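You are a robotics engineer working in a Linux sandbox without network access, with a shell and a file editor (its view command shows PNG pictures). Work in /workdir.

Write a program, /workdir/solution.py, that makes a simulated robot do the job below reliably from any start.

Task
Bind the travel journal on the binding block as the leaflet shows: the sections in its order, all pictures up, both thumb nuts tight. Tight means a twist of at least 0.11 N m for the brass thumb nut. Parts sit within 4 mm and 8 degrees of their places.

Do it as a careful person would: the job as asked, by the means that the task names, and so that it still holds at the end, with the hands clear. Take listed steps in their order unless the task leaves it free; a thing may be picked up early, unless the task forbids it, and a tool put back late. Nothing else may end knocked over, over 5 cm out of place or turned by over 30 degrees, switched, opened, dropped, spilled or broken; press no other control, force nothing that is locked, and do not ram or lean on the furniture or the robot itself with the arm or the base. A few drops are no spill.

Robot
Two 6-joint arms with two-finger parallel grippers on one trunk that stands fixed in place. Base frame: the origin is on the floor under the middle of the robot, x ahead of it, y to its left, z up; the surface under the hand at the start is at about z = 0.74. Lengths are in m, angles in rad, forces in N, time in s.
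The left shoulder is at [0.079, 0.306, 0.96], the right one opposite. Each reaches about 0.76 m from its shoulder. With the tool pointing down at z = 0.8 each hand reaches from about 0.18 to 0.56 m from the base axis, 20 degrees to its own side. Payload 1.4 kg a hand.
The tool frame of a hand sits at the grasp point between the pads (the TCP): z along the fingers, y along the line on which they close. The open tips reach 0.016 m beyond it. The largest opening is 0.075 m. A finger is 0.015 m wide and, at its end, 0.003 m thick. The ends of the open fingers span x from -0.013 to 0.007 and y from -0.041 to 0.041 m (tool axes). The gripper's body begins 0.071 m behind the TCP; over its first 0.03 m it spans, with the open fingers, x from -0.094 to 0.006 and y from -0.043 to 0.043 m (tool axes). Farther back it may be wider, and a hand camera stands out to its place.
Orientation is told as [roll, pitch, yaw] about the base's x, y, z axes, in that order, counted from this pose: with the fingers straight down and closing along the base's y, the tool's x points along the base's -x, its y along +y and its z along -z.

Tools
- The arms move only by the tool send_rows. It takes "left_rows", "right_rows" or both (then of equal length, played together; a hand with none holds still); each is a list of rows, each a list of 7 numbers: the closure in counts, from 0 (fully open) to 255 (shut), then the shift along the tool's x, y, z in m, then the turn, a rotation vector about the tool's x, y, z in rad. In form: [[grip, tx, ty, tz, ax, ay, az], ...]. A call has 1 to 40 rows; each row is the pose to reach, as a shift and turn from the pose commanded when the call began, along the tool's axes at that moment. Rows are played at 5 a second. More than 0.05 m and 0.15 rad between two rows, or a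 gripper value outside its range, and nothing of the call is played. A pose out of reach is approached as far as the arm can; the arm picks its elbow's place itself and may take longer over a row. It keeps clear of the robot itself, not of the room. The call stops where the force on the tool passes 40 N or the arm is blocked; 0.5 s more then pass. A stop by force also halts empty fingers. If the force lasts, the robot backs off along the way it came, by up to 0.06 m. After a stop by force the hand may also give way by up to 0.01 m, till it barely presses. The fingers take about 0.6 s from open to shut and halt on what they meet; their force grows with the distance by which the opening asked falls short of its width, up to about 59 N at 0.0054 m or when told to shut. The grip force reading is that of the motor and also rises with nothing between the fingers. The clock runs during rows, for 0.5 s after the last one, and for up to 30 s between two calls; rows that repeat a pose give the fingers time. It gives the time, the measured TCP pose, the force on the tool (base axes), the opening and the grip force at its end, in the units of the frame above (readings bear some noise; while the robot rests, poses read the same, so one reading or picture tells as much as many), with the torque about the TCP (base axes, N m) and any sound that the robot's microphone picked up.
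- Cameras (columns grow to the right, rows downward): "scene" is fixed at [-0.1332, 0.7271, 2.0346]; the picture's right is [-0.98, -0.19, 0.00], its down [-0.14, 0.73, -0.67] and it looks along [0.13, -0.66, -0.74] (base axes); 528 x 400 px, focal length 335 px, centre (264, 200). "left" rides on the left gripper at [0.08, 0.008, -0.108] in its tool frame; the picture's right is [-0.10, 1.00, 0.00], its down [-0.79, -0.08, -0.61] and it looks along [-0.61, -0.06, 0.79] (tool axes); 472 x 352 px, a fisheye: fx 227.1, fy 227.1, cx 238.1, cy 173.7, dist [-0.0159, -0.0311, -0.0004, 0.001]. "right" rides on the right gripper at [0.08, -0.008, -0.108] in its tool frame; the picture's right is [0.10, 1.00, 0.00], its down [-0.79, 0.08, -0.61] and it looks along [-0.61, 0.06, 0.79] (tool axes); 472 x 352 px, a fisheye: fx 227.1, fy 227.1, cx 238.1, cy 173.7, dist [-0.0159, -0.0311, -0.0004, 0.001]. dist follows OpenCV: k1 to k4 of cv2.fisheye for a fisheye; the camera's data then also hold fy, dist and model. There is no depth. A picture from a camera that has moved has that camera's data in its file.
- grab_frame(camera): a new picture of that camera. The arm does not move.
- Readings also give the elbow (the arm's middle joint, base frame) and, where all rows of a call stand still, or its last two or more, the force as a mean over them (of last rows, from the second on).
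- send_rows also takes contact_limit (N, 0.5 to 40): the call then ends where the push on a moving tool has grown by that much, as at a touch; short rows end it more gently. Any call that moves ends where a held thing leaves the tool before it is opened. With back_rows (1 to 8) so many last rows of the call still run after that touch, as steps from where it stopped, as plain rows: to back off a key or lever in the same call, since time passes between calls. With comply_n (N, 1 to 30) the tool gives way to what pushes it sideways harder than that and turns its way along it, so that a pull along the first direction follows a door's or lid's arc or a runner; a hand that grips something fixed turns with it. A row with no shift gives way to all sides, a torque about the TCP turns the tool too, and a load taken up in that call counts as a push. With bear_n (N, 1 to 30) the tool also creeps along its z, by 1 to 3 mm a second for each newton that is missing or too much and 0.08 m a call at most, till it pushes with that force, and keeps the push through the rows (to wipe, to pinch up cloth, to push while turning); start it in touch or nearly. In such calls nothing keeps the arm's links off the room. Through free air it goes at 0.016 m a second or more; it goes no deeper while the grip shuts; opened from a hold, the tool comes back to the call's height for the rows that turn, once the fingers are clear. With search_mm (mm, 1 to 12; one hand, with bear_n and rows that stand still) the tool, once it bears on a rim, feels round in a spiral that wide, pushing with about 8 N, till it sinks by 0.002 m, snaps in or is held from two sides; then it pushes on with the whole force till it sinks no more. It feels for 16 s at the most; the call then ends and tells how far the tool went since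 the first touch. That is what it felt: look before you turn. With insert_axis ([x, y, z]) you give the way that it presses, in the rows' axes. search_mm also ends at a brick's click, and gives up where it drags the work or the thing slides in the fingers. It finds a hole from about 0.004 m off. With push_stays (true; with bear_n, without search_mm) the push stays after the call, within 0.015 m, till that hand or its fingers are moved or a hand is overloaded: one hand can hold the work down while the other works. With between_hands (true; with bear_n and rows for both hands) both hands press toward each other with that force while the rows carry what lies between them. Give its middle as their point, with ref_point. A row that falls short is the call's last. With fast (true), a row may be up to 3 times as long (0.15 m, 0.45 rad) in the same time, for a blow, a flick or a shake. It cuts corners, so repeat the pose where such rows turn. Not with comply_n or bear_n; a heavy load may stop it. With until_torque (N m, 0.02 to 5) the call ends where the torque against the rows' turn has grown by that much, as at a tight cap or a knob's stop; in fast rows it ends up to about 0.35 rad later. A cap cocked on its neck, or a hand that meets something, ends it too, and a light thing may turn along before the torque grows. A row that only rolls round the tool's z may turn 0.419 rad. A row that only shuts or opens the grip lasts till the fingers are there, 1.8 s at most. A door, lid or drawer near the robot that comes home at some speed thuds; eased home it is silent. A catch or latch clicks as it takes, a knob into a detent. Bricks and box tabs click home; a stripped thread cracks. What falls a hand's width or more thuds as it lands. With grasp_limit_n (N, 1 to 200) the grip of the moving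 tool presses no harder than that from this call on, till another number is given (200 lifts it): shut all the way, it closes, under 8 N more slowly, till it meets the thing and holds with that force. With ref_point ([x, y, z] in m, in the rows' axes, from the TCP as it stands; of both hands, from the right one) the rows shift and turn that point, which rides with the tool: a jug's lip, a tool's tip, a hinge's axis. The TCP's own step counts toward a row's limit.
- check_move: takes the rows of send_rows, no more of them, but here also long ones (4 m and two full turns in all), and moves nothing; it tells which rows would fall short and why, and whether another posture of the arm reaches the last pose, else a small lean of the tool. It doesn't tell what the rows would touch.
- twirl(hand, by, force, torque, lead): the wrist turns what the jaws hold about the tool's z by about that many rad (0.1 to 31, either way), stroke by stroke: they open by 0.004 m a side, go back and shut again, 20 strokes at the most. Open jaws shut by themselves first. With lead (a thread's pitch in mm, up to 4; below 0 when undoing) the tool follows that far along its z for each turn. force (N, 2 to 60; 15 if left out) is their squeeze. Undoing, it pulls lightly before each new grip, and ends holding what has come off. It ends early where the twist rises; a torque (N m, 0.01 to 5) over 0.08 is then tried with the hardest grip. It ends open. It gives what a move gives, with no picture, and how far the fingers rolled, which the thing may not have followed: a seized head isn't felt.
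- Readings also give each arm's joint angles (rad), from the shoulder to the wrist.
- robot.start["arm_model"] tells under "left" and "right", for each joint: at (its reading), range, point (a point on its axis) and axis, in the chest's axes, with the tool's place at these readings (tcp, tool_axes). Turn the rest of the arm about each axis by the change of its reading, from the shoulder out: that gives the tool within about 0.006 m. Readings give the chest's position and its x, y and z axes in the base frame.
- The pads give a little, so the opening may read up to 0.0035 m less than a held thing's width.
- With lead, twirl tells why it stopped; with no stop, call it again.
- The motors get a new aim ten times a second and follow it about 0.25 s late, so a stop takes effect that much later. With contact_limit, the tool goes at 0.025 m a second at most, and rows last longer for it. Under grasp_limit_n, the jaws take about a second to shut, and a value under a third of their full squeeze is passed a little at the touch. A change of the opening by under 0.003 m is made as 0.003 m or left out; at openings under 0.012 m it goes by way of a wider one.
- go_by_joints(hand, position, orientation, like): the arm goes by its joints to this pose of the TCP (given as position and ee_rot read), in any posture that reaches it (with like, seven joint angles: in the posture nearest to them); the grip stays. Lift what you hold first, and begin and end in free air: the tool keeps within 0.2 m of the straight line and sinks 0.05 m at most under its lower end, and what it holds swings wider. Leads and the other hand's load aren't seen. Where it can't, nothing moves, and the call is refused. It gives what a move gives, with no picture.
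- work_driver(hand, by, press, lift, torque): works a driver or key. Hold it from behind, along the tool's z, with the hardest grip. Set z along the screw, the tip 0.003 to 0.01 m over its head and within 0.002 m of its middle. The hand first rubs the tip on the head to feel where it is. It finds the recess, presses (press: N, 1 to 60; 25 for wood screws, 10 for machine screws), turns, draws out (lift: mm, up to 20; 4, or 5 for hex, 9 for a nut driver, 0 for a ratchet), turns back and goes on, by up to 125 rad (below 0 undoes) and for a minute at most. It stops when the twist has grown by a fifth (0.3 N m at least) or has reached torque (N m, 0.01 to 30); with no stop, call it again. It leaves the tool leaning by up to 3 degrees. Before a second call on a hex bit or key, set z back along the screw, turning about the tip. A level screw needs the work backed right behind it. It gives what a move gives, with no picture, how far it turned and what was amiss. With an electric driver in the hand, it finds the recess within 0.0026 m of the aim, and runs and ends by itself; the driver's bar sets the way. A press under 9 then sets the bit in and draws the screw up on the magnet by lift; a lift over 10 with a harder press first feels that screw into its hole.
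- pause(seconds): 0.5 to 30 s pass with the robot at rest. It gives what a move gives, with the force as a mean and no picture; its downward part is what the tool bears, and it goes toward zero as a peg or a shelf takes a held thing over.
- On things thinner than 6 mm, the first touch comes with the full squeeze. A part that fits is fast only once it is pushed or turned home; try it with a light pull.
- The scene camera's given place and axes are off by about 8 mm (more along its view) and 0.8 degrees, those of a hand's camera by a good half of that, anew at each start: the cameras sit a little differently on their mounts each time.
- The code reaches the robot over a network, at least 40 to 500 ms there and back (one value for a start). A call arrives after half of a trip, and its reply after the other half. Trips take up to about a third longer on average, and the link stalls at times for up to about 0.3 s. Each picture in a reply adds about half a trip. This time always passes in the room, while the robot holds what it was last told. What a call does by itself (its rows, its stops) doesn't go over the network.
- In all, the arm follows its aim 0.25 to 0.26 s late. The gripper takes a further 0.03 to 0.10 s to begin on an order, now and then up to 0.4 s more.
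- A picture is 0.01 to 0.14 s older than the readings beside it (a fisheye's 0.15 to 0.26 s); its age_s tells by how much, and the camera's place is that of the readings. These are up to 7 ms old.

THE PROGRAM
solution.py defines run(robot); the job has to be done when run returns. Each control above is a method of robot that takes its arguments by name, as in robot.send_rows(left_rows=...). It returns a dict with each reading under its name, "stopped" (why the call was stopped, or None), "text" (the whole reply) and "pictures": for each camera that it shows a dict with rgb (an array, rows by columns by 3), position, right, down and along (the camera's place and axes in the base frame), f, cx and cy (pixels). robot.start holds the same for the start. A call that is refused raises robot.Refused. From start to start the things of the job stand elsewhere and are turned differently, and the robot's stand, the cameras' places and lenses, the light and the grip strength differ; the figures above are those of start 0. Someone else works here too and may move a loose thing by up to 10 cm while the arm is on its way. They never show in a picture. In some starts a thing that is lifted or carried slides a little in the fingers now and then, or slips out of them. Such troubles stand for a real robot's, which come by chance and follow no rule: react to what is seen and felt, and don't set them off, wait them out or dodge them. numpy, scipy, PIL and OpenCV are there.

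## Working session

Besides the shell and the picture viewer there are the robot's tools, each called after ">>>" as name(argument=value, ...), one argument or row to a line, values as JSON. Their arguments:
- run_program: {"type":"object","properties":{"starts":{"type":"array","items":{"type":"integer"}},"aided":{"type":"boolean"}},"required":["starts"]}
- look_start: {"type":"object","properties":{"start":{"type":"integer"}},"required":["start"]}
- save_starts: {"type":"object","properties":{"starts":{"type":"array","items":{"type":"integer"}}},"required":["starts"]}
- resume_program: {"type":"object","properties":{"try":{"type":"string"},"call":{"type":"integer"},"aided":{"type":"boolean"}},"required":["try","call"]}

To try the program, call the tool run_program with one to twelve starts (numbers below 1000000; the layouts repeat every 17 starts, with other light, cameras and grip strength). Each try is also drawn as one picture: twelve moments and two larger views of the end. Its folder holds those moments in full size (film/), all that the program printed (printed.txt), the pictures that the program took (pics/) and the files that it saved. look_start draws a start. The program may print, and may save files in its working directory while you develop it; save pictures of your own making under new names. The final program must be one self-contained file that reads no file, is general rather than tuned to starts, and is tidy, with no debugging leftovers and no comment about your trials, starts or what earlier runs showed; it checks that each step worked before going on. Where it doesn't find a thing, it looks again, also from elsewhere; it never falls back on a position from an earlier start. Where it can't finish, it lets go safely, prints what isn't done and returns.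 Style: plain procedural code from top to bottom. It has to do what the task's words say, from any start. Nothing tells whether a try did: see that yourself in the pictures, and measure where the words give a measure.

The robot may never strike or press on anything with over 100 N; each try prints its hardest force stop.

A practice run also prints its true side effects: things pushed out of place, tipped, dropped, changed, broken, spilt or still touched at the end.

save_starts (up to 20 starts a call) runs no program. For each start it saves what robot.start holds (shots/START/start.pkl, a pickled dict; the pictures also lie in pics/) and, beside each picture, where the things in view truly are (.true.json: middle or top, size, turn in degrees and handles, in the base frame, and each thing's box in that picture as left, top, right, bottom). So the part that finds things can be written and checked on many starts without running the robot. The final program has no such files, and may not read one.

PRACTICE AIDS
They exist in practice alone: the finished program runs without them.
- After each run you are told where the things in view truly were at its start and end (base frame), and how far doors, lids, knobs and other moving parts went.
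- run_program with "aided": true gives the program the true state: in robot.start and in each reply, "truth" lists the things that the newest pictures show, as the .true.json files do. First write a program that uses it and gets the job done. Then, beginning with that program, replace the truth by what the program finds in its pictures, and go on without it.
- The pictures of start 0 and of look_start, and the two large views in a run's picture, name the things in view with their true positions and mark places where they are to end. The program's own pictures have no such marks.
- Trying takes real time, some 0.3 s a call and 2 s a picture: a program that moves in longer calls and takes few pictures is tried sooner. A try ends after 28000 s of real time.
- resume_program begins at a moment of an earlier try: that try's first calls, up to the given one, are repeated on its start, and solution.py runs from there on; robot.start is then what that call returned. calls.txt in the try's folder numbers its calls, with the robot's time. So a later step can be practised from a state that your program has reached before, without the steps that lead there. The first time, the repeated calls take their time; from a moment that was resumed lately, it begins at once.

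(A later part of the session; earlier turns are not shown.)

```bash
cd /workdir && cat src/42_spotting.py src/45_travel.py
```

```text
# ---------------------------------------------------------------- spotting the small parts

TRAY_Z, BOARD_Z, PEG_Z = 0.744, 0.748, 0.756
LYING_BAR = pose((0, 0, 0.009), turn((0, np.radians(97), 0)))
LYING_RING = pose(R=turn((0, np.pi / 2, 0)))
BAR_INSIDE = np.vstack([patch(-0.005, 0.005, -0.022, 0.022, 0.01) + (0, 0, 0.003),
                        [(0, y, z) for y in (POST_Y, -POST_Y) for z in np.linspace(0.014, 0.054, 6)]])
BAR_OUTSIDE = np.vstack([border(-0.015, 0.015, -0.033, 0.033, 0.015), [(0, y, 0.068) for y in (POST_Y, -POST_Y)],
                         [(0, y, z) for y in (-0.028, 0, 0.028) for z in (0.03, 0.05)]])
STANDING = np.array([0.004, 0.004, 0.002, 0.005, 0.005, 0.08])


def is_lying(T):
    return bool(abs(T[2, 2]) < 0.7)


def step_up(x):
    return np.clip(0.5 + x, 0, 1)


def brass_share(image):
    """How surely each pixel shows brass rather than wood, paint or the table."""
    red = image[..., 0] + 0.02
    green, depth = image[..., 1] / red, (1.25 * image[..., 1] - image[..., 2]) / red
    return (step_up((depth - 0.545) / 0.06) * step_up((0.95 - green) / 0.08) * step_up((green - 0.585) / 0.05)
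            * step_up((red - 0.4) / 0.2)).astype(np.float32)


def gilding(image):
    """The picture as plain brass on grey. Near brass, what is yellower than its surroundings counts too: highlights and dark faces."""
    image, round_about = cv2.GaussianBlur(image, (0, 0), 0.6), np.ones((25, 25), np.uint8)
    red, brass = cv2.blur(image[..., 0], (7, 7)) + 0.1, cv2.blur(brass_share(image), (3, 3))
    ridge = cv2.morphologyEx(image[..., 1] - image[..., 2], cv2.MORPH_TOPHAT, round_about)
    level = np.maximum(0.095 * red, 0.45 * cv2.dilate(ridge, np.ones((7, 7), np.uint8)))
    green = image[..., 1] / (image[..., 0] + 0.02)
    share = step_up(ridge / level - 1) * step_up((1 - green) / 0.08) * step_up((green - 0.56) / 0.05)
    share *= cv2.dilate(step_up(4 * brass - 2), round_about, iterations=2)
    return (0.7 + share[..., None] * (0.9, 0.55, -0.25)).astype(np.float32)


def gilded(view):
    return Record(**{**vars(view), "image": view.gilding})


def leather_share(image):
    """How surely each pixel shows the washers' tan, which bare wood has too."""
    green, blue = (image[..., k] / (image[..., 0] + 0.02) for k in (1, 2))
    return (step_up((green - 0.68) / 0.06) * step_up((0.92 - green) / 0.06)
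            * step_up((0.68 - blue) / 0.1)).astype(np.float32)


def ring(radius, z, count=10):
    angles = np.arange(count) * 2 * np.pi / count
    return np.stack([radius * np.cos(angles), radius * np.sin(angles), np.full(count, z)], 1)


def blobs_of(view, material):
    """Where a picture shows a material; the middle pixel of each patch of it nearby, and its area in square millimetres."""
    share = cv2.GaussianBlur(material(view.image), (0, 0), 1.0) * view.clear
    _, _, stats, middles = cv2.connectedComponentsWithStats((share > 0.4).astype(np.uint8))
    away = np.linalg.norm(on_plane(view, middles[1:], BOARD_Z) - view.T[:3, 3], axis=1)
    areas = stats[1:, cv2.CC_STAT_AREA] * (1000 * away / view.lens.f) ** 2
    return share, [(pixel, area) for pixel, area, d in zip(middles[1:], areas, away) if d < 0.42 and 25 < area < 3000]


def dark_spots(view, z):
    """Places at this height where a dark spot has a brighter, warm ring all round it."""
    plan = from_above(view, z, 0.001, farthest=0.36)
    grey = cv2.GaussianBlur(plan.image.sum(-1), (0, 0), 1.0)
    steps = np.round(ring(5.5, 0, 8)[:, :2]).astype(int)
    around = np.sort([np.roll(grey * plan.clear, step, (0, 1)) for step in steps], 0)
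    warm = cv2.blur(plan.image[..., 0] - plan.image[..., 2], (11, 11)) > 0.2
    depth = (around[1] - cv2.blur(grey, (3, 3))) / (around[4] + 0.3) * warm * (around[0] > 0) * plan.clear
    peaks = np.argwhere((depth > 0.04) & (depth == cv2.dilate(depth, np.ones((9, 9), np.uint8))))
    return [plan.points[i, j] for i, j in sorted(peaks.tolist(), key=lambda at: -depth[at[0], at[1]])[:12]]


def bar_guesses(view, share, pixel):
    """The standing and the lying pose that best cover a patch of brass."""
    guesses = []
    places = on_plane(view, pixel, TABLE_Z + 0.01) + patch(-0.035, 0.035, -0.035, 0.035, 0.0035) - 0.01 * UP
    for stance, span in ((np.eye(4), np.pi), (LYING_BAR, 2 * np.pi)):
        best = []
        for yaw in np.arange(0, span, np.pi / 15):
            T = flat_pose(0, 0, 0, yaw) @ stance
            inside, outside = (sample(share, project(view, places[:, None] + apply(T, points))).mean(1)
                               for points in (BAR_INSIDE, BAR_OUTSIDE))
            score = inside - 0.6 * outside
            best.append((score.max(), shifted(T, places[score.argmax()])))
        score, T = max(best, key=lambda b: b[0])
        guesses += [T] if score > 0.25 else []
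    return guesses


def small_guesses(view, kind):
    share, blobs = blobs_of(view, leather_share if kind == "washer" else brass_share)
    if kind == "bar":
        return [T for pixel, area in blobs if area > 120 for T in bar_guesses(view, share, pixel)]
    radius, half = RING_SIZE[kind]
    middles = [on_plane(view, pixel, TABLE_Z + radius) for pixel, area in blobs if 60 * (kind == "washer") < area < 500]
    yaws = np.arange(0, np.pi, np.pi / (8 if kind == "washer" else 4))
    guesses = [pose(p - UP * half) for p in dark_spots(view, (PEG_Z if kind == "washer" else TABLE_Z) + 2 * half)]
    return guesses + [pose(p) for p in middles] + [flat_pose(*p, yaw) @ LYING_RING for p in middles for yaw in yaws]


def material_fit(view, T, kind):
    """How well the colours on and round a small part at this pose suit it, from 0 to 1."""
    def shown(points):
        pixels = project(view, apply(T, points))
        return sample(view.image, pixels)[sample(view.clear, pixels) > 0.99]

    eye = apply(inverse(T), view.T[:3, 3])
    if kind == "bar":
        inside, outside = shown(BAR_INSIDE), shown(BAR_OUTSIDE)
    else:
        radius, half = RING_SIZE[kind]
        side = ring(radius, 0, 24)
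        inside = shown(np.vstack([ring(0.69 * radius, np.copysign(half, eye[2]))]
                                 + [side[unit(side) @ unit(eye * (1, 1, 0)) > 0.6]] * (kind == "nut" or is_lying(T))))
        outside = shown(ring(2 * radius, 0))
    if len(inside) < 4 or len(outside) < 4:
        return 0.0
    if kind == "washer":
        red, green, blue = np.median(inside, 0)
        tan = step_up((green / red - 0.69) / 0.06) * step_up((0.73 - blue / red) / 0.1)
        return tan * (1 - brass_share(inside).mean())
    brass = np.maximum(brass_share(inside), 0.7 * (inside[:, 1] * GREY > 215)).mean()
    return float(np.clip(1.5 * (brass - brass_share(outside).mean()), 0, 1))


def nut_marks(view, T):
    """How well a nut at this pose explains its dark bore and its knurl, which runs along the bore."""
    def shade(pixels):
        return np.log(sample(view.image, pixels).sum(-1) + 0.1)

    eye = apply(inverse(T), view.T[:3, 3])
    side = ring(NUT_RADIUS, 0, 40)
    side = project(view, apply(T, side[unit(side) @ unit(eye * (1, 1, 0)) > 0.55, None]
                               + np.outer(np.linspace(-0.004, 0.004, 7), UP)))
    lengthwise, shown = 0.7 * unit(side[:, -1:] - side[:, :1]), sample(view.clear, side) > 0.99
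    along, across = ((np.abs(shade(side + step) - shade(side - step)) * shown).sum() + 0.01
                     for step in (lengthwise, lengthwise[..., ::-1] * (1, -1)))
    bore, face = (shade(project(view, apply(T, ring(radius, np.copysign(NUT_HEIGHT / 2, eye[2])))))
                  for radius in (0.0013, 0.005))
    return (across - along) / (across + along) + np.clip(np.median(face) - bore.mean(), 0, 1)


def fit_small(view, T, kind, spread=None):
    """Fits a small part's outline; its merit, from 0 to 1, counts edges and colours."""
    if spread is None:
        spread = np.r_[STANDING[:5], 0.3] if is_lying(T) and kind != "bar" else STANDING
    scale, fits = view.lens.f / np.linalg.norm(T[:3, 3] - view.T[:3, 3]), []
    for shown in [view] + [gilded(view)] * (kind == "bar" and bool(lean_of(T) > 0.25)):
        fit = fit_outline(shown, T, outline_of(kind), spread, (max(0.004 * scale, 3), max(0.0025 * scale, 2.5), 2, 2))
        fit.merit = fit.support * material_fit(shown, fit.T, kind) * min(fit.seen / 0.8, 1) if fit.count else 0.0
        fits.append(fit)
    return max(fits, key=lambda fit: fit.merit)


def spot_small(view, kind):
    """All that looks like a bar, a nut or a washer in a picture, the likeliest first."""
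    found = []
    for fit in sorted((fit_small(view, T, kind) for T in small_guesses(view, kind)), key=lambda fit: -fit.merit):
        if fit.merit > 0.3 and all(distance(fit.T, other.T) > 0.012 for other in found):
            found.append(fit)
    return found


def slid_to(view, T, z):
    """The pose moved along the line of sight to this height."""
    ray = T[:3, 3] - view.T[:3, 3]
    return shifted(T, ray * (z - T[2, 3]) / ray[2])


def table_height(T, kind):
    """The height of a small part's frame when it rests on the table in this stance."""
    lying, standing = (LYING_BAR[2, 3], 0) if kind == "bar" else RING_SIZE[kind]
    return TABLE_Z + (lying if is_lying(T) else standing)


def agreed_places(sightings, kind):
    """Poses at which the lines of sight of several views meet, each with its weight, the weightiest first."""
    places = []
    while sightings and len(places) < 5:
        eyes = np.array([view.T[:3, 3] for view, _ in sightings])
        rays = unit(np.array([fit.T[:3, 3] for _, fit in sightings]) - eyes)
        merits = np.array([fit.merit ** 3 * (0.5 if kind == "washer" and is_lying(fit.T) else 1)
                           for _, fit in sightings])
        options = []
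        for (view, fit), merit in zip(sightings, merits):
            for rise in np.arange(0, 0.075, 0.001):
                T = slid_to(view, fit.T, table_height(fit.T, kind) + rise)
                misses = np.linalg.norm(np.cross(T[:3, 3] - eyes, rays), axis=1)
                weight = merits @ np.exp(-0.5 * (misses / 0.002) ** 2) * (1 - 3 * rise) + 0.3 * merit
                options.append(Record(T=T, weight=weight, misses=misses))
        places.append(max(options, key=lambda option: option.weight))
        sightings = [s for s, miss in zip(sightings, places[-1].misses) if miss > 0.008]
    return places


def brass_crossings(views):
    """Points at which the lines of sight to large patches of brass meet; those seen most often come first."""
    lines = [(view.T[:3, 3], view.T[:3, :3] @ rays_of(view.lens, pixel))
             for view in views
             for pixel, area in blobs_of(view, brass_share)[1] + blobs_of(gilded(view), brass_share)[1] if area > 200]
    points = [eye + ray * (z - eye[2]) / ray[2] for eye, ray in lines if ray[2] < -0.3
              for z in TABLE_Z + np.arange(0, 0.1, 0.003)]
    weights = [sum(np.exp(-0.5 * (np.linalg.norm(np.cross(point - eye, ray)) / 0.006) ** 2) for eye, ray in lines)
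               for point in points]
    crossings = []
    for k in np.argsort(weights)[::-1]:
        if weights[k] > 2.5 and all(np.linalg.norm(points[k] - other) > 0.05 for other in crossings):
            crossings.append(points[k])
    return crossings


def tumbled_bar(views, middle):
    """The pose, at whatever slant, at which a bar round this point suits the views best, with its merit."""
    views = sorted(views, key=lambda view: np.linalg.norm(view.T[:3, 3] - middle)
                   - sample(view.clear, project(view, middle)))[:4]
    shares = [np.where(view.clear > 0, brass_share(view.gilding), np.float32(0.3)) for view in views]
    centre, chance = pose(0.018 * UP), np.random.default_rng(0)
    poses = np.array([pose(middle, R) for R in Rotation.random(600, random_state=0).as_matrix()])
    for shift, swing, kept in ((18, 0, 300), (8, 20, 120), (4, 20, 60), (3, 20, 40), (2, 12, 30), (2, 12, 20),
                               (1, 6, 12), (1, 4, 6)):
        steps = chance.normal(size=(100, 6)) * np.repeat((shift / 1000, swing / 100), 3) * (np.arange(100) > 0)[:, None]
        poses, cover = poses[:, None] @ np.array([nudged(np.eye(4), step) for step in steps]), 0
        for view, share in zip(views, shares):
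            soft = cv2.GaussianBlur(share, (0, 0), 1.2 + 0.6 * min(shift, 6))
            inside, outside = (sample(soft, project(view, apply(poses @ inverse(centre), points))).mean(-1)
                               for points in (BAR_INSIDE, BAR_OUTSIDE))
            cover = cover + inside - 0.6 * outside
        best = np.argsort(-cover.max(1))[:kept]
        poses = poses[best, cover.argmax(1)[best]]
    return max((fit_in_views(views, T @ inverse(centre), "bar") for T in poses), key=lambda option: option.merit)


def fit_in_views(views, T, kind):
    """Fits a small part's pose to several views at once; its merit is the mean of the better views."""
    spread = np.repeat((0.002, 0.06), 3)
    for _ in range(3):
        fits = [fit_small(view, T, kind, spread) for view in views]
        weights = [fit.merit ** 2 * fit.info @ np.linalg.inv(np.eye(6) + 2 * POSE_NOISE @ fit.info) for fit in fits]
        pull = sum(weight @ difference(fit.T, T) for weight, fit in zip(weights, fits))
        T = nudged(T, np.linalg.solve(sum(weights) + np.diag(spread ** -2.0), pull))
    merits = sorted(fit_small(view, T, kind).merit for view in views)
    return Record(T=T, merit=np.mean(merits[-3:]))


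# ---------------------------------------------------------------- getting about

TRAVEL_Z = 0.855


def along_lines(corners, step):
    return np.vstack([np.linspace(a, b, 2 + int(np.linalg.norm(np.subtract(b, a)) / step))
                      for a, b in zip(corners[:-1], corners[1:])])


FINGER_HEEL = 1e-3 * np.array([(-53, 26, -54), (6, 26, -54)])
FINGER_HULL = along_lines(np.vstack([FINGER_OUTLINE, FINGER_ROOT, FINGER_OUTLINE[:1], FINGER_OUTLINE[-1:],
                                     FINGER_HEEL]), 0.007)
BODY_HULL = np.vstack([patch(-0.1, 0.006, -0.044, 0.044, 0.015) + (0, 0, -0.069),
                       patch(0.088, 0.088, -0.022, 0.022, 0.015) + (0, 0, -0.1),
                       patch(0.105, 0.105, -0.022, 0.022, 0.015) + (0, 0, -0.118)])
BODY_CORNERS = np.array([(x, side * y, z) for side in (1, -1)
                         for x, y, z in ((-0.1, 0.044, -0.069), (0.088, 0.022, -0.1))])


def hand_points(opening):
    """Points on the hull of the fingers, the gripper and its camera, in the tool's frame."""
    finger = FINGER_HULL + (0, opening / 2, 0)
    return np.vstack([finger, finger * (1, -1, 1), BODY_HULL])


def load_points(arm):
    points = hand_points(arm.opening)
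    return points if arm.held is None else np.vstack([points, apply(arm.held.T, arm.held.points)])


def within_reach(arm, T):
    """The pose drawn toward the shoulder as far as the elbow needs, or away from the robot's body."""
    for _ in range(60):
        q = joints_at(arm, T)
        if q[2] < JOINT_LOW[2]:
            T = shifted(T, -0.002 * np.array([np.cos(q[0]), np.sin(q[0]), 0]))
        elif T[0, 3] < 0.35 and body_room(arm, q, max(arm.gap, arm.opening)) < -0.002:
            T = shifted(T, (0.002, 0, 0))
        else:
            break
    return T


def raised(arm, T):
    """The pose lifted till the hand and its load are above all things."""
    return within_reach(arm, shifted(T, UP * max(TRAVEL_Z - apply(T, load_points(arm))[:, 2].min(), 0)))


def travel(job, arm, goal, rest=2):
    """Goes up, across by the joints and down again; the other arm makes way first."""
    other = job.arms[HANDS[1 - HANDS.index(arm.hand)]]
    if SIDE[arm.hand] * goal[1, 3] < 0.4 and SIDE[other.hand] * tool_of(other)[1, 3] < 0.3:
        park(job, other)
    if arm.held is None and arm.calls > 12 and arm.q[2] > JOINT_LOW[2] + 0.2:
        pin_command(job, arm)
    pace = 0.2 if arm.held is None else 0.14
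    start = tool_of(arm)
    first, last = raised(arm, start), raised(arm, goal)
    q0, q1 = joints_at(arm, first), joints_at(arm, last)
    if joint_room(joints_at(arm, goal)) < -0.06:
        raise RuntimeError("a pose is out of the %s arm's reach" % arm.hand)
    length = max(1.15 * np.linalg.norm(difference(last, first)[:3]), 0.33 * np.abs(q1 - q0).max(),
                 0.33 * np.linalg.norm(difference(last, first)[3:]), 1e-6)
    path = straight_path(arm, start, first, 0.6 * pace) if first[2, 3] - start[2, 3] > 0.002 else []
    path += [joints_at(arm, raised(arm, tool_at(arm, q0 + share * (q1 - q0)))) for share in eased(length, pace / 5)]
    path += straight_path(arm, last, goal, 0.5 * pace) if last[2, 3] - goal[2, 3] > 0.002 else []
    follow(job, arm, path, rest)


def hand_pose(x, y, z, yaw=0.0, pitch=0.0, roll=0.0):
    """A tool pose turned by yaw and then leant about the base's x and y."""
    return pose((x, y, z), turn((roll, pitch, 0)) @ turn((0, 0, yaw)) @ TOOL_DOWN)


def park(job, arm):
    side = SIDE[arm.hand]
    travel(job, arm, hand_pose(0.24, 0.45 * side, 0.93, 0.6 * side), rest=0)


def hand_turn(yaw, tilt, roll=0.0):
    """A tool turned by yaw; tilt then lowers the camera's side and roll one finger."""
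    return turn((0, 0, yaw)) @ turn((roll, 0, 0)) @ turn((0, -tilt, 0)) @ TOOL_DOWN


def bearing(arm, point):
    """The direction and level distance of a point from the arm's shoulder."""
    offset = point[:2] - (SHOULDER_X, SIDE[arm.hand] * SHOULDER_Y)
    return np.arctan2(offset[1], offset[0]), np.linalg.norm(offset)


# ---------------------------------------------------------------- keeping clear of things

TABLE_CELL = 0.003
TABLE_POINTS = np.stack(np.meshgrid(*[np.arange(a, b, TABLE_CELL) for a, b in WORK_AREA.T], [TABLE_Z], indexing="ij"),
                        -1)[:, :, 0]
TABLE_PAINT = np.array([106, 114, 89.5])
LIKE_TABLE = like_paint(TABLE_PAINT, 0.5, 1.5, 0.05)


def rest_boxes(name):
    """The floor and the two rails under a plate's first place; the sections' rests join up to racks."""
    half, foot = 0.044 if name in SECTION_PAINTS else 0.035, TABLE_Z - REST_Z
    return [((-0.062, -half, foot), (0.062, half, TRAY_Z - REST_Z)),
            ((-0.059, -half, foot), (-0.047, half, 0)), ((0.047, -half, foot), (0.059, half, 0))]


def obstacles(job, ignore=(), rests=True):
    """The boxes of all that is known to stand on the table."""
    boxes = [(thing.T, box) for name, thing in job.things.items() if name not in ignore for box in boxes_of(name)]
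    boxes += [(rest, box) for name, rest in job.rests.items() if rests for box in rest_boxes(name)]
    return Record(into=np.array([inverse(T) for T, _ in boxes]), low=np.array([[box[0]] for _, box in boxes]),
                  high=np.array([[box[1]] for _, box in boxes]))


def clearance(boxes, points):
    """How far each point is from the nearest box."""
    local = apply(boxes.into, points)
    outside = np.maximum(boxes.low - local, local - boxes.high)
    return (np.linalg.norm(np.maximum(outside, 0), axis=2) + np.minimum(outside.max(2), 0)).min(0)


def hand_fits(boxes, T, gap, spare=0.0):
    """Whether the hand is clear of the table and the boxes; the fingertips may come nearest."""
    local = hand_points(gap)
    points = apply(T, local)
    needed = spare + np.interp(local[:, 2], (-0.06, -0.02, 0.012), (0.008, 0.004, 0.0002))
    low = points[:, 2] < TRAVEL_Z + spare
    return bool((points[:, 2] - TABLE_Z > needed).all() and (clearance(boxes, points[low]) > needed[low]).all())


def note_bare_table(job, view):
    """Adds a view's votes on where the table is bare; a vote against counts less, as a thing hides more than its foot."""
    pixels = project(view, TABLE_POINTS)
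    colours = sample(cv2.blur(view.image, (2, 2)), pixels)
    shown = (np.linalg.norm(TABLE_POINTS - view.T[:3, 3], axis=-1) < 0.42) & (sample(view.clear, pixels) > 0.99)
    hues = colours[..., ::2] / (colours[..., 1:2] + 0.01)
    likely = shown & (LIKE_TABLE(colours) > 0.2)
    if likely.sum() > 500:
        likely &= np.linalg.norm(hues - np.median(hues[likely], 0), axis=-1) < 0.07
        job.bare += np.where(likely, 1, -0.6) * shown


def is_bare(job, points):
    """Whether bare table was seen under each point."""
    cells = np.round((points[..., :2] - WORK_AREA[0]) / TABLE_CELL).astype(int)
    cells = np.clip(cells, 0, np.array(job.bare.shape) - 1)
    return job.bare[cells[..., 0], cells[..., 1]] > 0


def look_at(job, point, away, swing=0.0):
    """A picture with the point in front of a camera, at least this far beyond the fingers."""
    options = []
    angle, far = min((bearing(arm, point) for arm in job.arms.values()), key=lambda way: way[1])
    point = point - max(far - 0.7, 0) * np.array([np.cos(angle), np.sin(angle), 0])
    for arm in job.arms.values():
        views = [(pose(point - R @ (0.006, 0, gap), R), 1.2 * abs(tilt) + 0.8 * abs(yaw - swing) + 12 * (gap - away))
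                 for yaw in np.linspace(-1.5, 1.5, 9) for tilt in (-0.2, 0, 0.2, 0.4, 0.6)
                 for R in [hand_turn(bearing(arm, point)[0] + yaw, tilt)] for gap in away + np.arange(0, 0.3, 0.025)]
        poses = np.array([T for T, _ in views])
        joints, rooms = room_at(arm, poses)
        rays = apply(poses, arm.mount[None, :3, 3])[:, 0] - point
        hidden = point[0] + rays[:, 0] * (BEAM_TOP - point[2]) / rays[:, 2] < BEAM_FRONT + 0.02
        costs = bearing(arm, point)[1] + 50 * np.maximum(0.08 - rooms, 0) + 5 * hidden + 3 * np.maximum(-SIDE[arm.hand] * joints[:, 0] - 0.7, 0)
        options += [(cost + more, arm, T) for (T, cost), more, room in zip(views, costs, rooms) if room > -0.04]
    boxes = obstacles(job)
    for _, arm, T in sorted(options, key=lambda option: option[0]):
        if apply(T, hand_points(FULL_OPENING))[:, 2].min() > TABLE_Z + 0.035 and hand_fits(boxes, T,
                                                                                           FULL_OPENING, 0.015):
            arm.gap = FULL_OPENING
            travel(job, arm, T)
            view = look(job, arm)
            note_bare_table(job, view)
            return view
    raise RuntimeError("there is no room to look")
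```

```bash
cd /workdir && cat src/50_survey.py src/52_finding.py
```

```text
# ---------------------------------------------------------------- finding the things

FLAT_THINGS = ["block"] + list(PAINTS)
WASHERS, NUTS = ["first washer", "second washer"], ["first nut", "second nut"]
ROUGH = np.array([0.01, 0.01, 0.01, 0.05, 0.05, 0.1])
CLOSE = np.array([0.004, 0.004, 0.002, 0.01, 0.01, 0.03])
LEVEL = np.array([0.004, 0.004, 0.001, 0.005, 0.005, 0.05])


def learn_mount(job, arm):
    """Finds where the camera sits on the hand, with the fingers held up against the wall."""
    side = SIDE[arm.hand]
    for yaw, pitch in ((0.6, -1.1), (0.2, -1.1), (0.8, -0.6)):
        travel(job, arm,
               pose((0.45, 0.41 * side, 1.13), turn((0, 0, yaw * side)) @ turn((0, pitch, 0)) @ TOOL_DOWN), rest=1)
        mount, support = find_mount(look(job, arm), arm.mount, arm.opening)
        if support > 0.8:
            arm.mount = mount
            return
    raise RuntimeError("the %s camera does not show its fingers clearly" % arm.hand)


def survey_poses(hand):
    side = SIDE[hand]
    return [hand_pose(x, y * side, z, yaw * side, pitch, roll * side) for x, y, z, yaw, pitch, roll in (
        (0.55, 0.38, 0.91, 0.0, -0.35, 0.0), (0.40, 0.38, 0.90, 0.3, 0.0, 0.0), (0.24, 0.36, 0.90, 0.0, 0.1, 0.0),
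        (0.24, 0.10, 0.90, -0.5, 0.1, 0.0), (0.40, 0.17, 0.89, 0.0, 0.0, -0.2), (0.56, 0.14, 0.91, -0.2, -0.45, 0.0),
        (0.48, 0.15, 0.89, -1.5, 0.0, 0.0))]


def thing_at(T, level=False, sure=True):
    """What is known of a thing: level if it lies flat at a known height, sure if it needs no new look."""
    return Record(T=T, level=level, sure=sure, on_block=None)


def top_height(name):
    return BLOCK_Z if name == "block" else REST_Z + thickness(name)


def levelled(T, z):
    return flat_pose(T[0, 3], T[1, 3], z, yaw_of(T))


def same_place(A, B):
    return distance(A, B) < 0.045 and abs(wrap(yaw_of(A) - yaw_of(B))) < 0.25


def evidence(sightings):
    return sum(fit.count * fit.support ** 4 for _, fit in sightings)


def sightings_at(views, name, T):
    """The views that show a flat thing at T, each with its fit."""
    fits = [(view, fit_outline(placed(view), T, outline_of(name), CLOSE, (4, 2.5, 2)))
            for view in views if distance(view.T, T) < 0.35]
    return [(view, fit) for view, fit in fits if fit.support > 0.6 and fit.seen > 0.45]


def calibrate_roughly(job, views):
    """Takes for each coloured thing the place that most views agree on, and calibrates the arms by them."""
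    for name in ["block", "front"] + list(SECTION_PAINTS):
        sightings = [(view, spot_flat(placed(view), name, top_height(name), ROUGH)) for view in views]
        sightings = [(view, fit) for view, fit in sightings if fit]
        groups = [[(view, fit) for view, fit in sightings if same_place(fit.T, lead.T)] for _, lead in sightings]
        if groups:
            group = max(groups, key=evidence)
            job.things[name] = thing_at(levelled(max(group, key=lambda s: s[1].count)[1].T, top_height(name)),
                                        level=True)
            for view, fit in group:
                note_sighting(job, view, fit, job.things[name])
    calibrate(job, 5)


def place_flat_things(job, views):
    """Keeps or finds for each flat thing a place that the views bear out, and calibrates the arms by them."""
    job.sightings = []
    for name in FLAT_THINGS:
        places = [job.things.pop(name).T] if name in job.things else []
        if not places or evidence(sightings_at(views, name, places[0])) < 60:
            fits = [spot_flat(placed(view), name, top_height(name), ROUGH * (1, 1, 0.2, 0.2, 0.2, 1)) for view in views]
            places += [levelled(fit.T @ flat_pose(0, 0, 0, yaw), top_height(name)) for fit in fits if fit
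                       for yaw in (0, np.pi)]
        T, sightings = max(((T, sightings_at(views, name, T)) for T in places), key=lambda s: evidence(s[1]),
                           default=(None, []))
        if evidence(sightings) > 60:
            job.things[name] = thing_at(T, level=True)
            for view, fit in sightings:
                note_sighting(job, view, fit, job.things[name])
    calibrate(job, 3)


def balance_colours(arm, views):
    """Takes a camera's colour cast, as the table shows it, out of these views and all later ones."""
    plans = [from_above(view, TABLE_Z, 0.01, farthest=0.42) for view in views]
    colours = np.vstack([plan.image[plan.clear > 0] for plan in plans])
    table = colours[like_paint(TABLE_PAINT, 0.5, 1.45, 0.12)(colours) > 0.4]
    if len(table) > 500:
        gains = np.clip(TABLE_PAINT / GREY / np.median(table, 0), 0.82, 1.22)
        arm.gains = arm.gains * gains
        for view in views:
            view.image = balanced(view.image, gains)
            view.gilding = gilding(view.image)


def survey_views(job, offset=(0, 0, 0)):
    views = []
    for arm in job.arms.values():
        arm.gap, own = FULL_OPENING, []
        for T in survey_poses(arm.hand):
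            travel(job, arm, within_reach(arm, shifted(T, offset)))
            own.append(look(job, arm))
        if not job.things:
            balance_colours(arm, own)
        views += own
    return views


def past_load(view):
    """The view without what the held thing hides."""
    held = view.arm.held
    return view if held is None else without(view, apply(tool_at(view.arm, view.q) @ held.T, corners_of(held.name)))


def past_things(job, view, names):
    """The view without what these things hide; of a bar in its pocket only that shows which stands out of the stack."""
    for name in names:
        thing = job.things[name]
        covered = BLOCK_Z + stack_height(job) if name == "bar" and thing.on_block is not None else 0
        for box in boxes_of(name):
            corners = apply(thing.T, box_corners(*box))
            if corners[:, 2].max() > covered:
                view = without(view, np.maximum(corners, (-9, -9, covered)))
    return view


def small_places(job, views, kind, hidden):
    """Where the views show parts of this kind, apart from the hidden things."""
    views = [past_things(job, view, hidden) for view in views]
    return agreed_places([(view, fit) for view in views for fit in spot_small(view, kind)], kind)


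def read_order(job, views):
    """The sections from the bottom up, by the numbered colours on the block."""
    names, misses = list(SECTION_PAINTS), np.zeros((len(SWATCHES), len(SECTION_PAINTS)))
    for view in views:
        fit = fit_outline(view, job.things["block"].T, outline_of("block"), CLOSE, (4, 2.5, 2))
        for k, swatch in enumerate(SWATCHES if fit.support > 0.6 else ()):
            points = apply(fit.T, swatch + patch(-0.003, 0.003, -0.002, 0.002, 0.002))
            colour = colour_at(view, points)
            if colour is not None and np.linalg.norm(points[0] - view.T[:3, 3]) < 0.33:
                unlike = paint_misses(colour)
                misses[k] += [np.log1p(unlike[name]) for name in names]
    if (misses.sum(1) == 0).any():
        raise RuntimeError("the order of the sections cannot be read")
    return [names[k] for k in linear_sum_assignment(misses)[1]]


def survey(job):
    """Calibrates the arms and finds the things."""
    for arm in job.arms.values():
        pin_command(job, arm)
    for arm in job.arms.values():
        learn_mount(job, arm)
    views = []
    for offset in ((0, 0, 0), (0.05, -0.04, 0.02), (-0.03, 0.05, -0.01)):
        views += survey_views(job, offset)
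        if len(job.things) < 5:
            calibrate_roughly(job, views)
        place_flat_things(job, views)
        missing = [name for name in FLAT_THINGS if name not in job.things]
        if not missing:
            break
    if missing:
        raise RuntimeError("not found: " + ", ".join(missing))
    job.rests = {name: levelled(job.things[name].T, REST_Z) for name in PAINTS}
    for view in views:
        note_bare_table(job, placed(view))
    for kind, names in (("bar", ["bar"]), ("nut", NUTS), ("washer", WASHERS)):
        for name, place in zip(names, small_places(job, views, kind, list(job.things))):
            job.things[name] = thing_at(place.T, sure=False)
    job.order = read_order(job, views + [look_at(job, job.things["block"].T[:3, 3], 0.08)])


def new_job(robot):
    return Record(robot=robot, arms={hand: new_arm(hand, robot.start) for hand in HANDS}, sightings=[],
                  errors=np.zeros(30), things={}, rests={}, bare=np.zeros(TABLE_POINTS.shape[:2]), failed_grasps=[],
                  handled=set(), twists={})


# ---------------------------------------------------------------- looking again

def fits_well(fit, seen=0.4):
    return fit.support > 0.6 and fit.seen > seen


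def has_moved(before, now, leeway=1.0):
    return distance(before, now) > 0.004 * leeway or abs(wrap(yaw_of(before) - yaw_of(now))) > 0.02 * leeway


def lean_of(T):
    return np.arccos(np.clip(T[2, 2], -1, 1))


def hole_contrast(view, T):
    """How much a plate's holes stand out from it, or None if they are out of sight."""
    contrasts = []
    for hole in HOLES:
        inner, outer = (colour_at(view, apply(T, hole + ring(radius, 0))) for radius in (0.0015, 0.006))
        if inner is not None and outer is not None:
            contrasts.append(np.linalg.norm(inner - outer) / (np.linalg.norm(outer) + 20))
    return np.mean(contrasts) if contrasts else None


def holes_first(view, T):
    """The pose of a plain plate, turned round if its holes show at the other end."""
    turned = T @ flat_pose(0, 0, 0, np.pi)
    here, there = hole_contrast(view, T), hole_contrast(view, turned)
    return turned if here is not None and there is not None and there > 2 * here + 0.08 else T


def see(job, view, name, outline=None, seen=0.4):
    """A thing's pose as this view has it, if it is about where it was last; the arms learn from the sighting."""
    thing, outline = job.things[name], outline or outline_of(name)
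    if name not in FLAT_THINGS:
        turned = 0.15 if is_lying(thing.T) else 1  # one view tells little of how a lying part is turned
        fit = fit_small(view, thing.T, kind_of(name), STANDING * (0.5, 0.5, 0.5, 1, 1, turned))
        if fit.merit < 0.4 and (fit.support < 0.7 or fit.seen < 0.8):
            return None
        return slid_to(view, fit.T, thing.T[2, 3]) if thing.level else fit.T
    fit = fit_flat(view, thing.T, outline, LEVEL if thing.level else 2 * CLOSE)
    if not thing.level:
        return fit.T if fits_well(fit, seen) else None
    moved = has_moved(thing.T, fit.T)
    if moved and (fit.support < 0.8 or fit.seen < 0.45):
        fit, moved = fit_outline(view, thing.T, outline, LEVEL, (5, 3, 2, 2)), False
    if not fits_well(fit, seen) or (not moved and has_moved(thing.T, fit.T, 1.6)):
        return None
    free = fit_outline(view, fit.T, outline, 3 * CLOSE, (3, 2))
    if moved:
        thing = job.things[name] = thing_at(levelled(fit.T, thing.T[2, 3]), level=True)
    note_sighting(job, view, free, thing)
    calibrate(job, 1)
    T = inverse(view.T) @ fit.T
    fit = fit_outline(placed(view), levelled(view.T @ T, (view.T @ T)[2, 3]), outline, LEVEL, (3, 2))
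    return levelled(fit.T, fit.T[2, 3])


def over_block(job, T):
    return (np.abs(apply(inverse(job.things["block"].T), T[:3, 3])[:2]) < BLOCK_HALF).all()


def spot_on_block(job, view, kind):
    """The small parts that lie on top of the block or of its stack."""
    rise = UP * (BLOCK_Z + stack_height(job) - (PEG_Z if kind == "washer" else TABLE_Z))
    fits = spot_small(Record(**{**vars(view), "T": shifted(view.T, -rise)}), kind)
    for fit in fits:
        fit.T = shifted(fit.T, rise)
    return [fit for fit in fits if over_block(job, fit.T)]


def resting(job, T, name):
    """A small part's pose, moved to the nearest height at which such a part rests there, unless it leans on something."""
    if 0.25 < abs(T[2, 2]) < 0.99:
        return T
    floors, reach = (TABLE_Z, BOARD_Z), 0.0045
    if name in WASHERS and not is_lying(T):
        floors, reach = ((TABLE_Z, BOARD_Z, PEG_Z), reach) if name in job.handled else ((TABLE_Z, PEG_Z), 0.008)
    if any((np.abs(apply(inverse(rest), T[:3, 3])[:2]) < rest_boxes(plate)[0][1][:2]).all()
           for plate, rest in job.rests.items()):
        floors = (TRAY_Z, REST_Z)
    if over_block(job, T):
        floors = (BLOCK_Z + BLOCK_BASE, BLOCK_Z + stack_height(job))
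    steps = np.array(floors) - TABLE_Z + table_height(T, kind_of(name)) - T[2, 3]
    step = steps[np.abs(steps).argmin()]
    return shifted(T, UP * (step if abs(step) < reach else max(table_height(T, kind_of(name)) - T[2, 3], 0)))


def has_room(job, T, name):
    """Whether a small part could be there: within reach, not in the air and not inside another thing."""
    middle = apply(T, corners_of(name).mean(0, keepdims=True))
    boxes = obstacles(job, [name], rests=False)
    under = np.r_[middle[0, :2], apply(T, corners_of(name))[:, 2].min() - 0.025]
    borne_up = under[2] < TABLE_Z or clearance(boxes, under[None])[0] < 0.02
    return middle[0, 0] < 0.77 and abs(middle[0, 1]) < 0.62 and borne_up and clearance(boxes, middle)[0] > 0


def sized_bar(job, sightings, T):
    """The bar's pose at T, or at another height if its size in the views suits that better."""
    guesses = [T] + [slid_to(view, fit.T, resting(job, fit.T, "bar")[2, 3]) for view, fit in sightings]
    options = [[fit_small(view, T, "bar", (0.001, 0.001, 0.0005, 0.01, 0.01, 0.03)) for view, _ in sightings]
               for T in guesses]
    first, second = max(options, key=lambda fits: sum(fit.merit for fit in fits))
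    return between(first.T, second.T, 0.5)


def washer_stance(sightings, T):
    """The stance, flat or on its edge and turned whichever way, that suits the sightings of a washer at T best."""
    guesses = [pose(T[:3, 3])] + [flat_pose(*T[:3, 3], yaw) @ LYING_RING for yaw in np.arange(8) * np.pi / 8]
    return max((fit_in_views([view for view, _ in sightings], guess, "washer") for guess in guesses),
               key=lambda fit: fit.merit).T


def nut_stance(sightings, T):
    """The same for a nut, whose outline is much alike in every stance."""
    def merit(stance):
        fits = [(view, fit_small(view, shifted(stance, fit.T[:3, 3]), "nut", STANDING * (0.5, 0.5, 1, 1, 1, 0.1)))
                for view, fit in sightings]
        return np.mean([fit.support + nut_marks(view, fit.T) for view, fit in fits]) + 0.4 * stance[2, 2]

    stances = [np.eye(4)] + [flat_pose(0, 0, 0, yaw) @ LYING_RING for yaw in np.arange(24) * np.pi / 24]
    return shifted(max(stances, key=merit), T[:3, 3])


def inspect_small(job, name):
    """Looks at a small part from two sides; False if it is not to be seen near its last place."""
    kind, thing, sightings = kind_of(name), job.things[name], []
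    others = [other for other in job.things if other != name and other not in FLAT_THINGS]
    for swing in (-0.75, 0.75, 0):
        middle = apply(thing.T, corners_of(name).mean(0))
        view = past_things(job, look_at(job, middle, 0.07 if kind == "bar" else 0.05, swing), others)
        fits = [fit_small(view, thing.T, kind)] + spot_small(past_things(job, view, FLAT_THINGS), kind)
        fits += spot_on_block(job, view, kind) if over_block(job, thing.T) else []
        fit = max(fits, key=lambda fit: fit.merit - 2 * distance(fit.T, thing.T))
        if fit.merit > 0.5 and distance(fit.T, thing.T) < 0.16:
            sightings.append((view, fit))
            place = agreed_places(sightings, kind)[0]
            agreed = (place.misses < 0.0065).sum() > 1
            thing.T = resting(job, place.T if agreed else fit.T, name)
            if agreed and has_room(job, thing.T, name):
                if kind == "bar":
                    thing.T = resting(job, sized_bar(job, sightings[-2:], thing.T), name)
                elif kind == "nut":
                    thing.T = resting(job, nut_stance(sightings, thing.T), name)
                elif any(is_lying(fit.T) for _, fit in sightings):
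                    thing.T = resting(job, washer_stance(sightings, thing.T), name)
                return True
        elif not sightings and swing > 0:
            break
    return False


def inspect_bar(job, name):
    """The same for the bar. Once it has been handled it may lie at any slant, which takes three more views to tell."""
    thing, last = job.things[name], apply(job.things[name].T, (0, 0, 0.018))
    found = inspect_small(job, name)
    if name not in job.handled or (found and lean_of(thing.T) < 0.1):
        return found
    middle = apply(thing.T, (0, 0, 0.018)) if found else last
    views = [look_at(job, middle, 0.08, swing) for swing in (0, 0.75, -0.75)]
    near = [point for point in brass_crossings(views) if np.linalg.norm(point - middle) < 0.1]
    options = [tumbled_bar(views, point) for point in near[:2] + [middle]] + [fit_in_views(views, thing.T, name)]
    best = max(options, key=lambda option: option.merit * has_room(job, option.T, name))
    plain = found * np.mean([fit_small(view, thing.T, name).merit for view in views])
    if best.merit > max(0.58, 1.15 * plain) and has_room(job, best.T, name):
        thing.T, found = resting(job, best.T, name), True
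    return found


def plate_places(view, name, heights):
    """The poses at which a picture shows this plate."""
    fits = [spot_flat(view, name, z, 2 * ROUGH) for z in heights]
    return sorted([fit for fit in fits if fit], key=lambda fit: -fit.count)


def inspect_plate(job, name):
    """Looks at a plate from above; False if it is not to be seen near its last place."""
    for swing in (0, 0.75):
        last = job.things[name].T
        view = look_at(job, last[:3, 3], 0.09, swing)
        fits = [fit_outline(view, last, outline_of(name), ROUGH, (10, 7, 5, 3, 2, 2))]
        if fits[0].support < 0.9 or fits[0].seen < 0.55:
            fits += plate_places(view, name, (last[2, 3], REST_Z + thickness(name)))
            fits += [fit_flat(view, levelled(fit.T, last[2, 3]), outline_of(name), 1.5 * CLOSE)
                     for fit in fits if fit.support > 0.4]
        fit = max(fits, key=worth)
        if fit.support > 0.65 and fit.seen > 0.55:
            T = holes_first(view, fit.T) if name == "back" else fit.T
            tops = [floor + thickness(name)
                    for floor in (REST_Z, TABLE_Z) if abs(floor + thickness(name) - T[2, 3]) < 0.0045]
            level = bool(tops) and lean_of(T) < 0.03
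            job.things[name] = thing_at(levelled(T, tops[0]) if level else T, level)
            if distance(T, last) < 0.05:
                return True
    return False


def views_round(job, point):
    return [look_at(job, point + offset, 0.12, swing) for offset, swing in (
        ((0, 0, 0), 0), ((-0.03, 0.06, 0), 1.1), ((-0.03, -0.06, 0), -1.1), ((-0.1, 0, 0), 0))]


def likely_places(job, views, name):
    if name in PAINTS:
        fits = [fit for view in views for fit in plate_places(view, name, (TABLE_Z + 0.01, BLOCK_Z + 0.015))]
        return [fit.T for fit in sorted(fits, key=lambda fit: -fit.count)[:2]]
    kind, parts = kind_of(name), [other for other in job.things if other not in FLAT_THINGS]
    places = small_places(job, views, kind, list(job.things))[:2] + small_places(job, views, kind, parts)[:2]
    places += agreed_places([(view, fit) for view in views
                             for fit in spot_on_block(job, past_things(job, view, parts), kind)], kind)[:1]
    if kind == "bar":
        tumbled = [tumbled_bar(views, middle) for middle in brass_crossings(views)[:8]]
        places += [Record(T=bar.T, weight=3 * bar.merit ** 3) for bar in tumbled]
    likely = []
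    for place in sorted(places, key=lambda place: -place.weight):
        if place.weight > 0.4 and has_room(job, place.T, name) and all(distance(place.T, T) > 0.01 for T in likely):
            likely.append(place.T)
    return likely


def find(job, name):
    """Makes sure where a thing is: it looks where the thing was, then round that place, then everywhere."""
    inspect = inspect_plate if name in PAINTS else inspect_bar if name == "bar" else inspect_small
    if name in job.things and (job.things[name].sure or inspect(job, name)):
        job.things[name].sure = True
        return
    last = job.things.pop(name, None)
    for search in range(0 if last else 1, 3):
        views = survey_views(job, (0.05 * (search - 1), 0,
                                   0)) if search else views_round(job, np.r_[last.T[:2, 3], REST_Z])
        for T in likely_places(job, views, name):
            job.things[name] = thing_at(T, sure=False)
            if inspect(job, name):
                job.things[name].sure = True
                return
            del job.things[name]
    raise RuntimeError("the %s is not to be found" % name)


def stack_height(job):
    return sum(thickness(name) for name, thing in job.things.items() if name in PAINTS and thing.on_block is not None)


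def note_on_block(job, name, T):
    """Notes that a part has its place, given in the block's frame."""
    job.things[name] = thing_at(job.things["block"].T @ T)
    job.things[name].on_block = T


def see_block(job, view):
    """The block's pose as this view has it; what lies on the block goes with it."""
    loaded = "bar" in job.things and job.things["bar"].on_block is not None
    clear = past_load(view)
    if loaded:
        clear = without(clear, apply(job.things["block"].T,
                                     box_corners((-0.087, -0.031, 0), (0.087, 0.031, stack_height(job)))))
    B = see(job, clear, "block", block_outline(not loaded), 0.12)
    placed(view)
    for thing in job.things.values():
        if thing.on_block is not None:
            thing.T = job.things["block"].T @ thing.on_block
    return B


def find_block(job):
    """Finds the block again, by the top plate once it bears one."""
    stack = [name for name, thing in job.things.items() if name in PAINTS and thing.on_block is not None]
    top = max(stack, key=lambda name: job.things[name].on_block[2, 3]) if stack else "block"
    for swing, away in ((0, 0.1), (0.75, 0.14), (-0.75, 0.14)):
        view = look_at(job, job.things[top].T[:3, 3], away, swing)
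        if see_block(job, view) is not None:
            job.things["block"].sure = True
            return
        fit = spot_flat(view, top, job.things[top].T[2, 3], CLOSE)
        if fit:
            turned = abs(wrap(yaw_of(fit.T) - yaw_of(job.things["block"].T))) > np.pi / 2
            job.things["block"] = thing_at(levelled(fit.T @ flat_pose(0, 0, 0, np.pi * turned), BLOCK_Z), level=True)
    raise RuntimeError("the block is not to be found")
```

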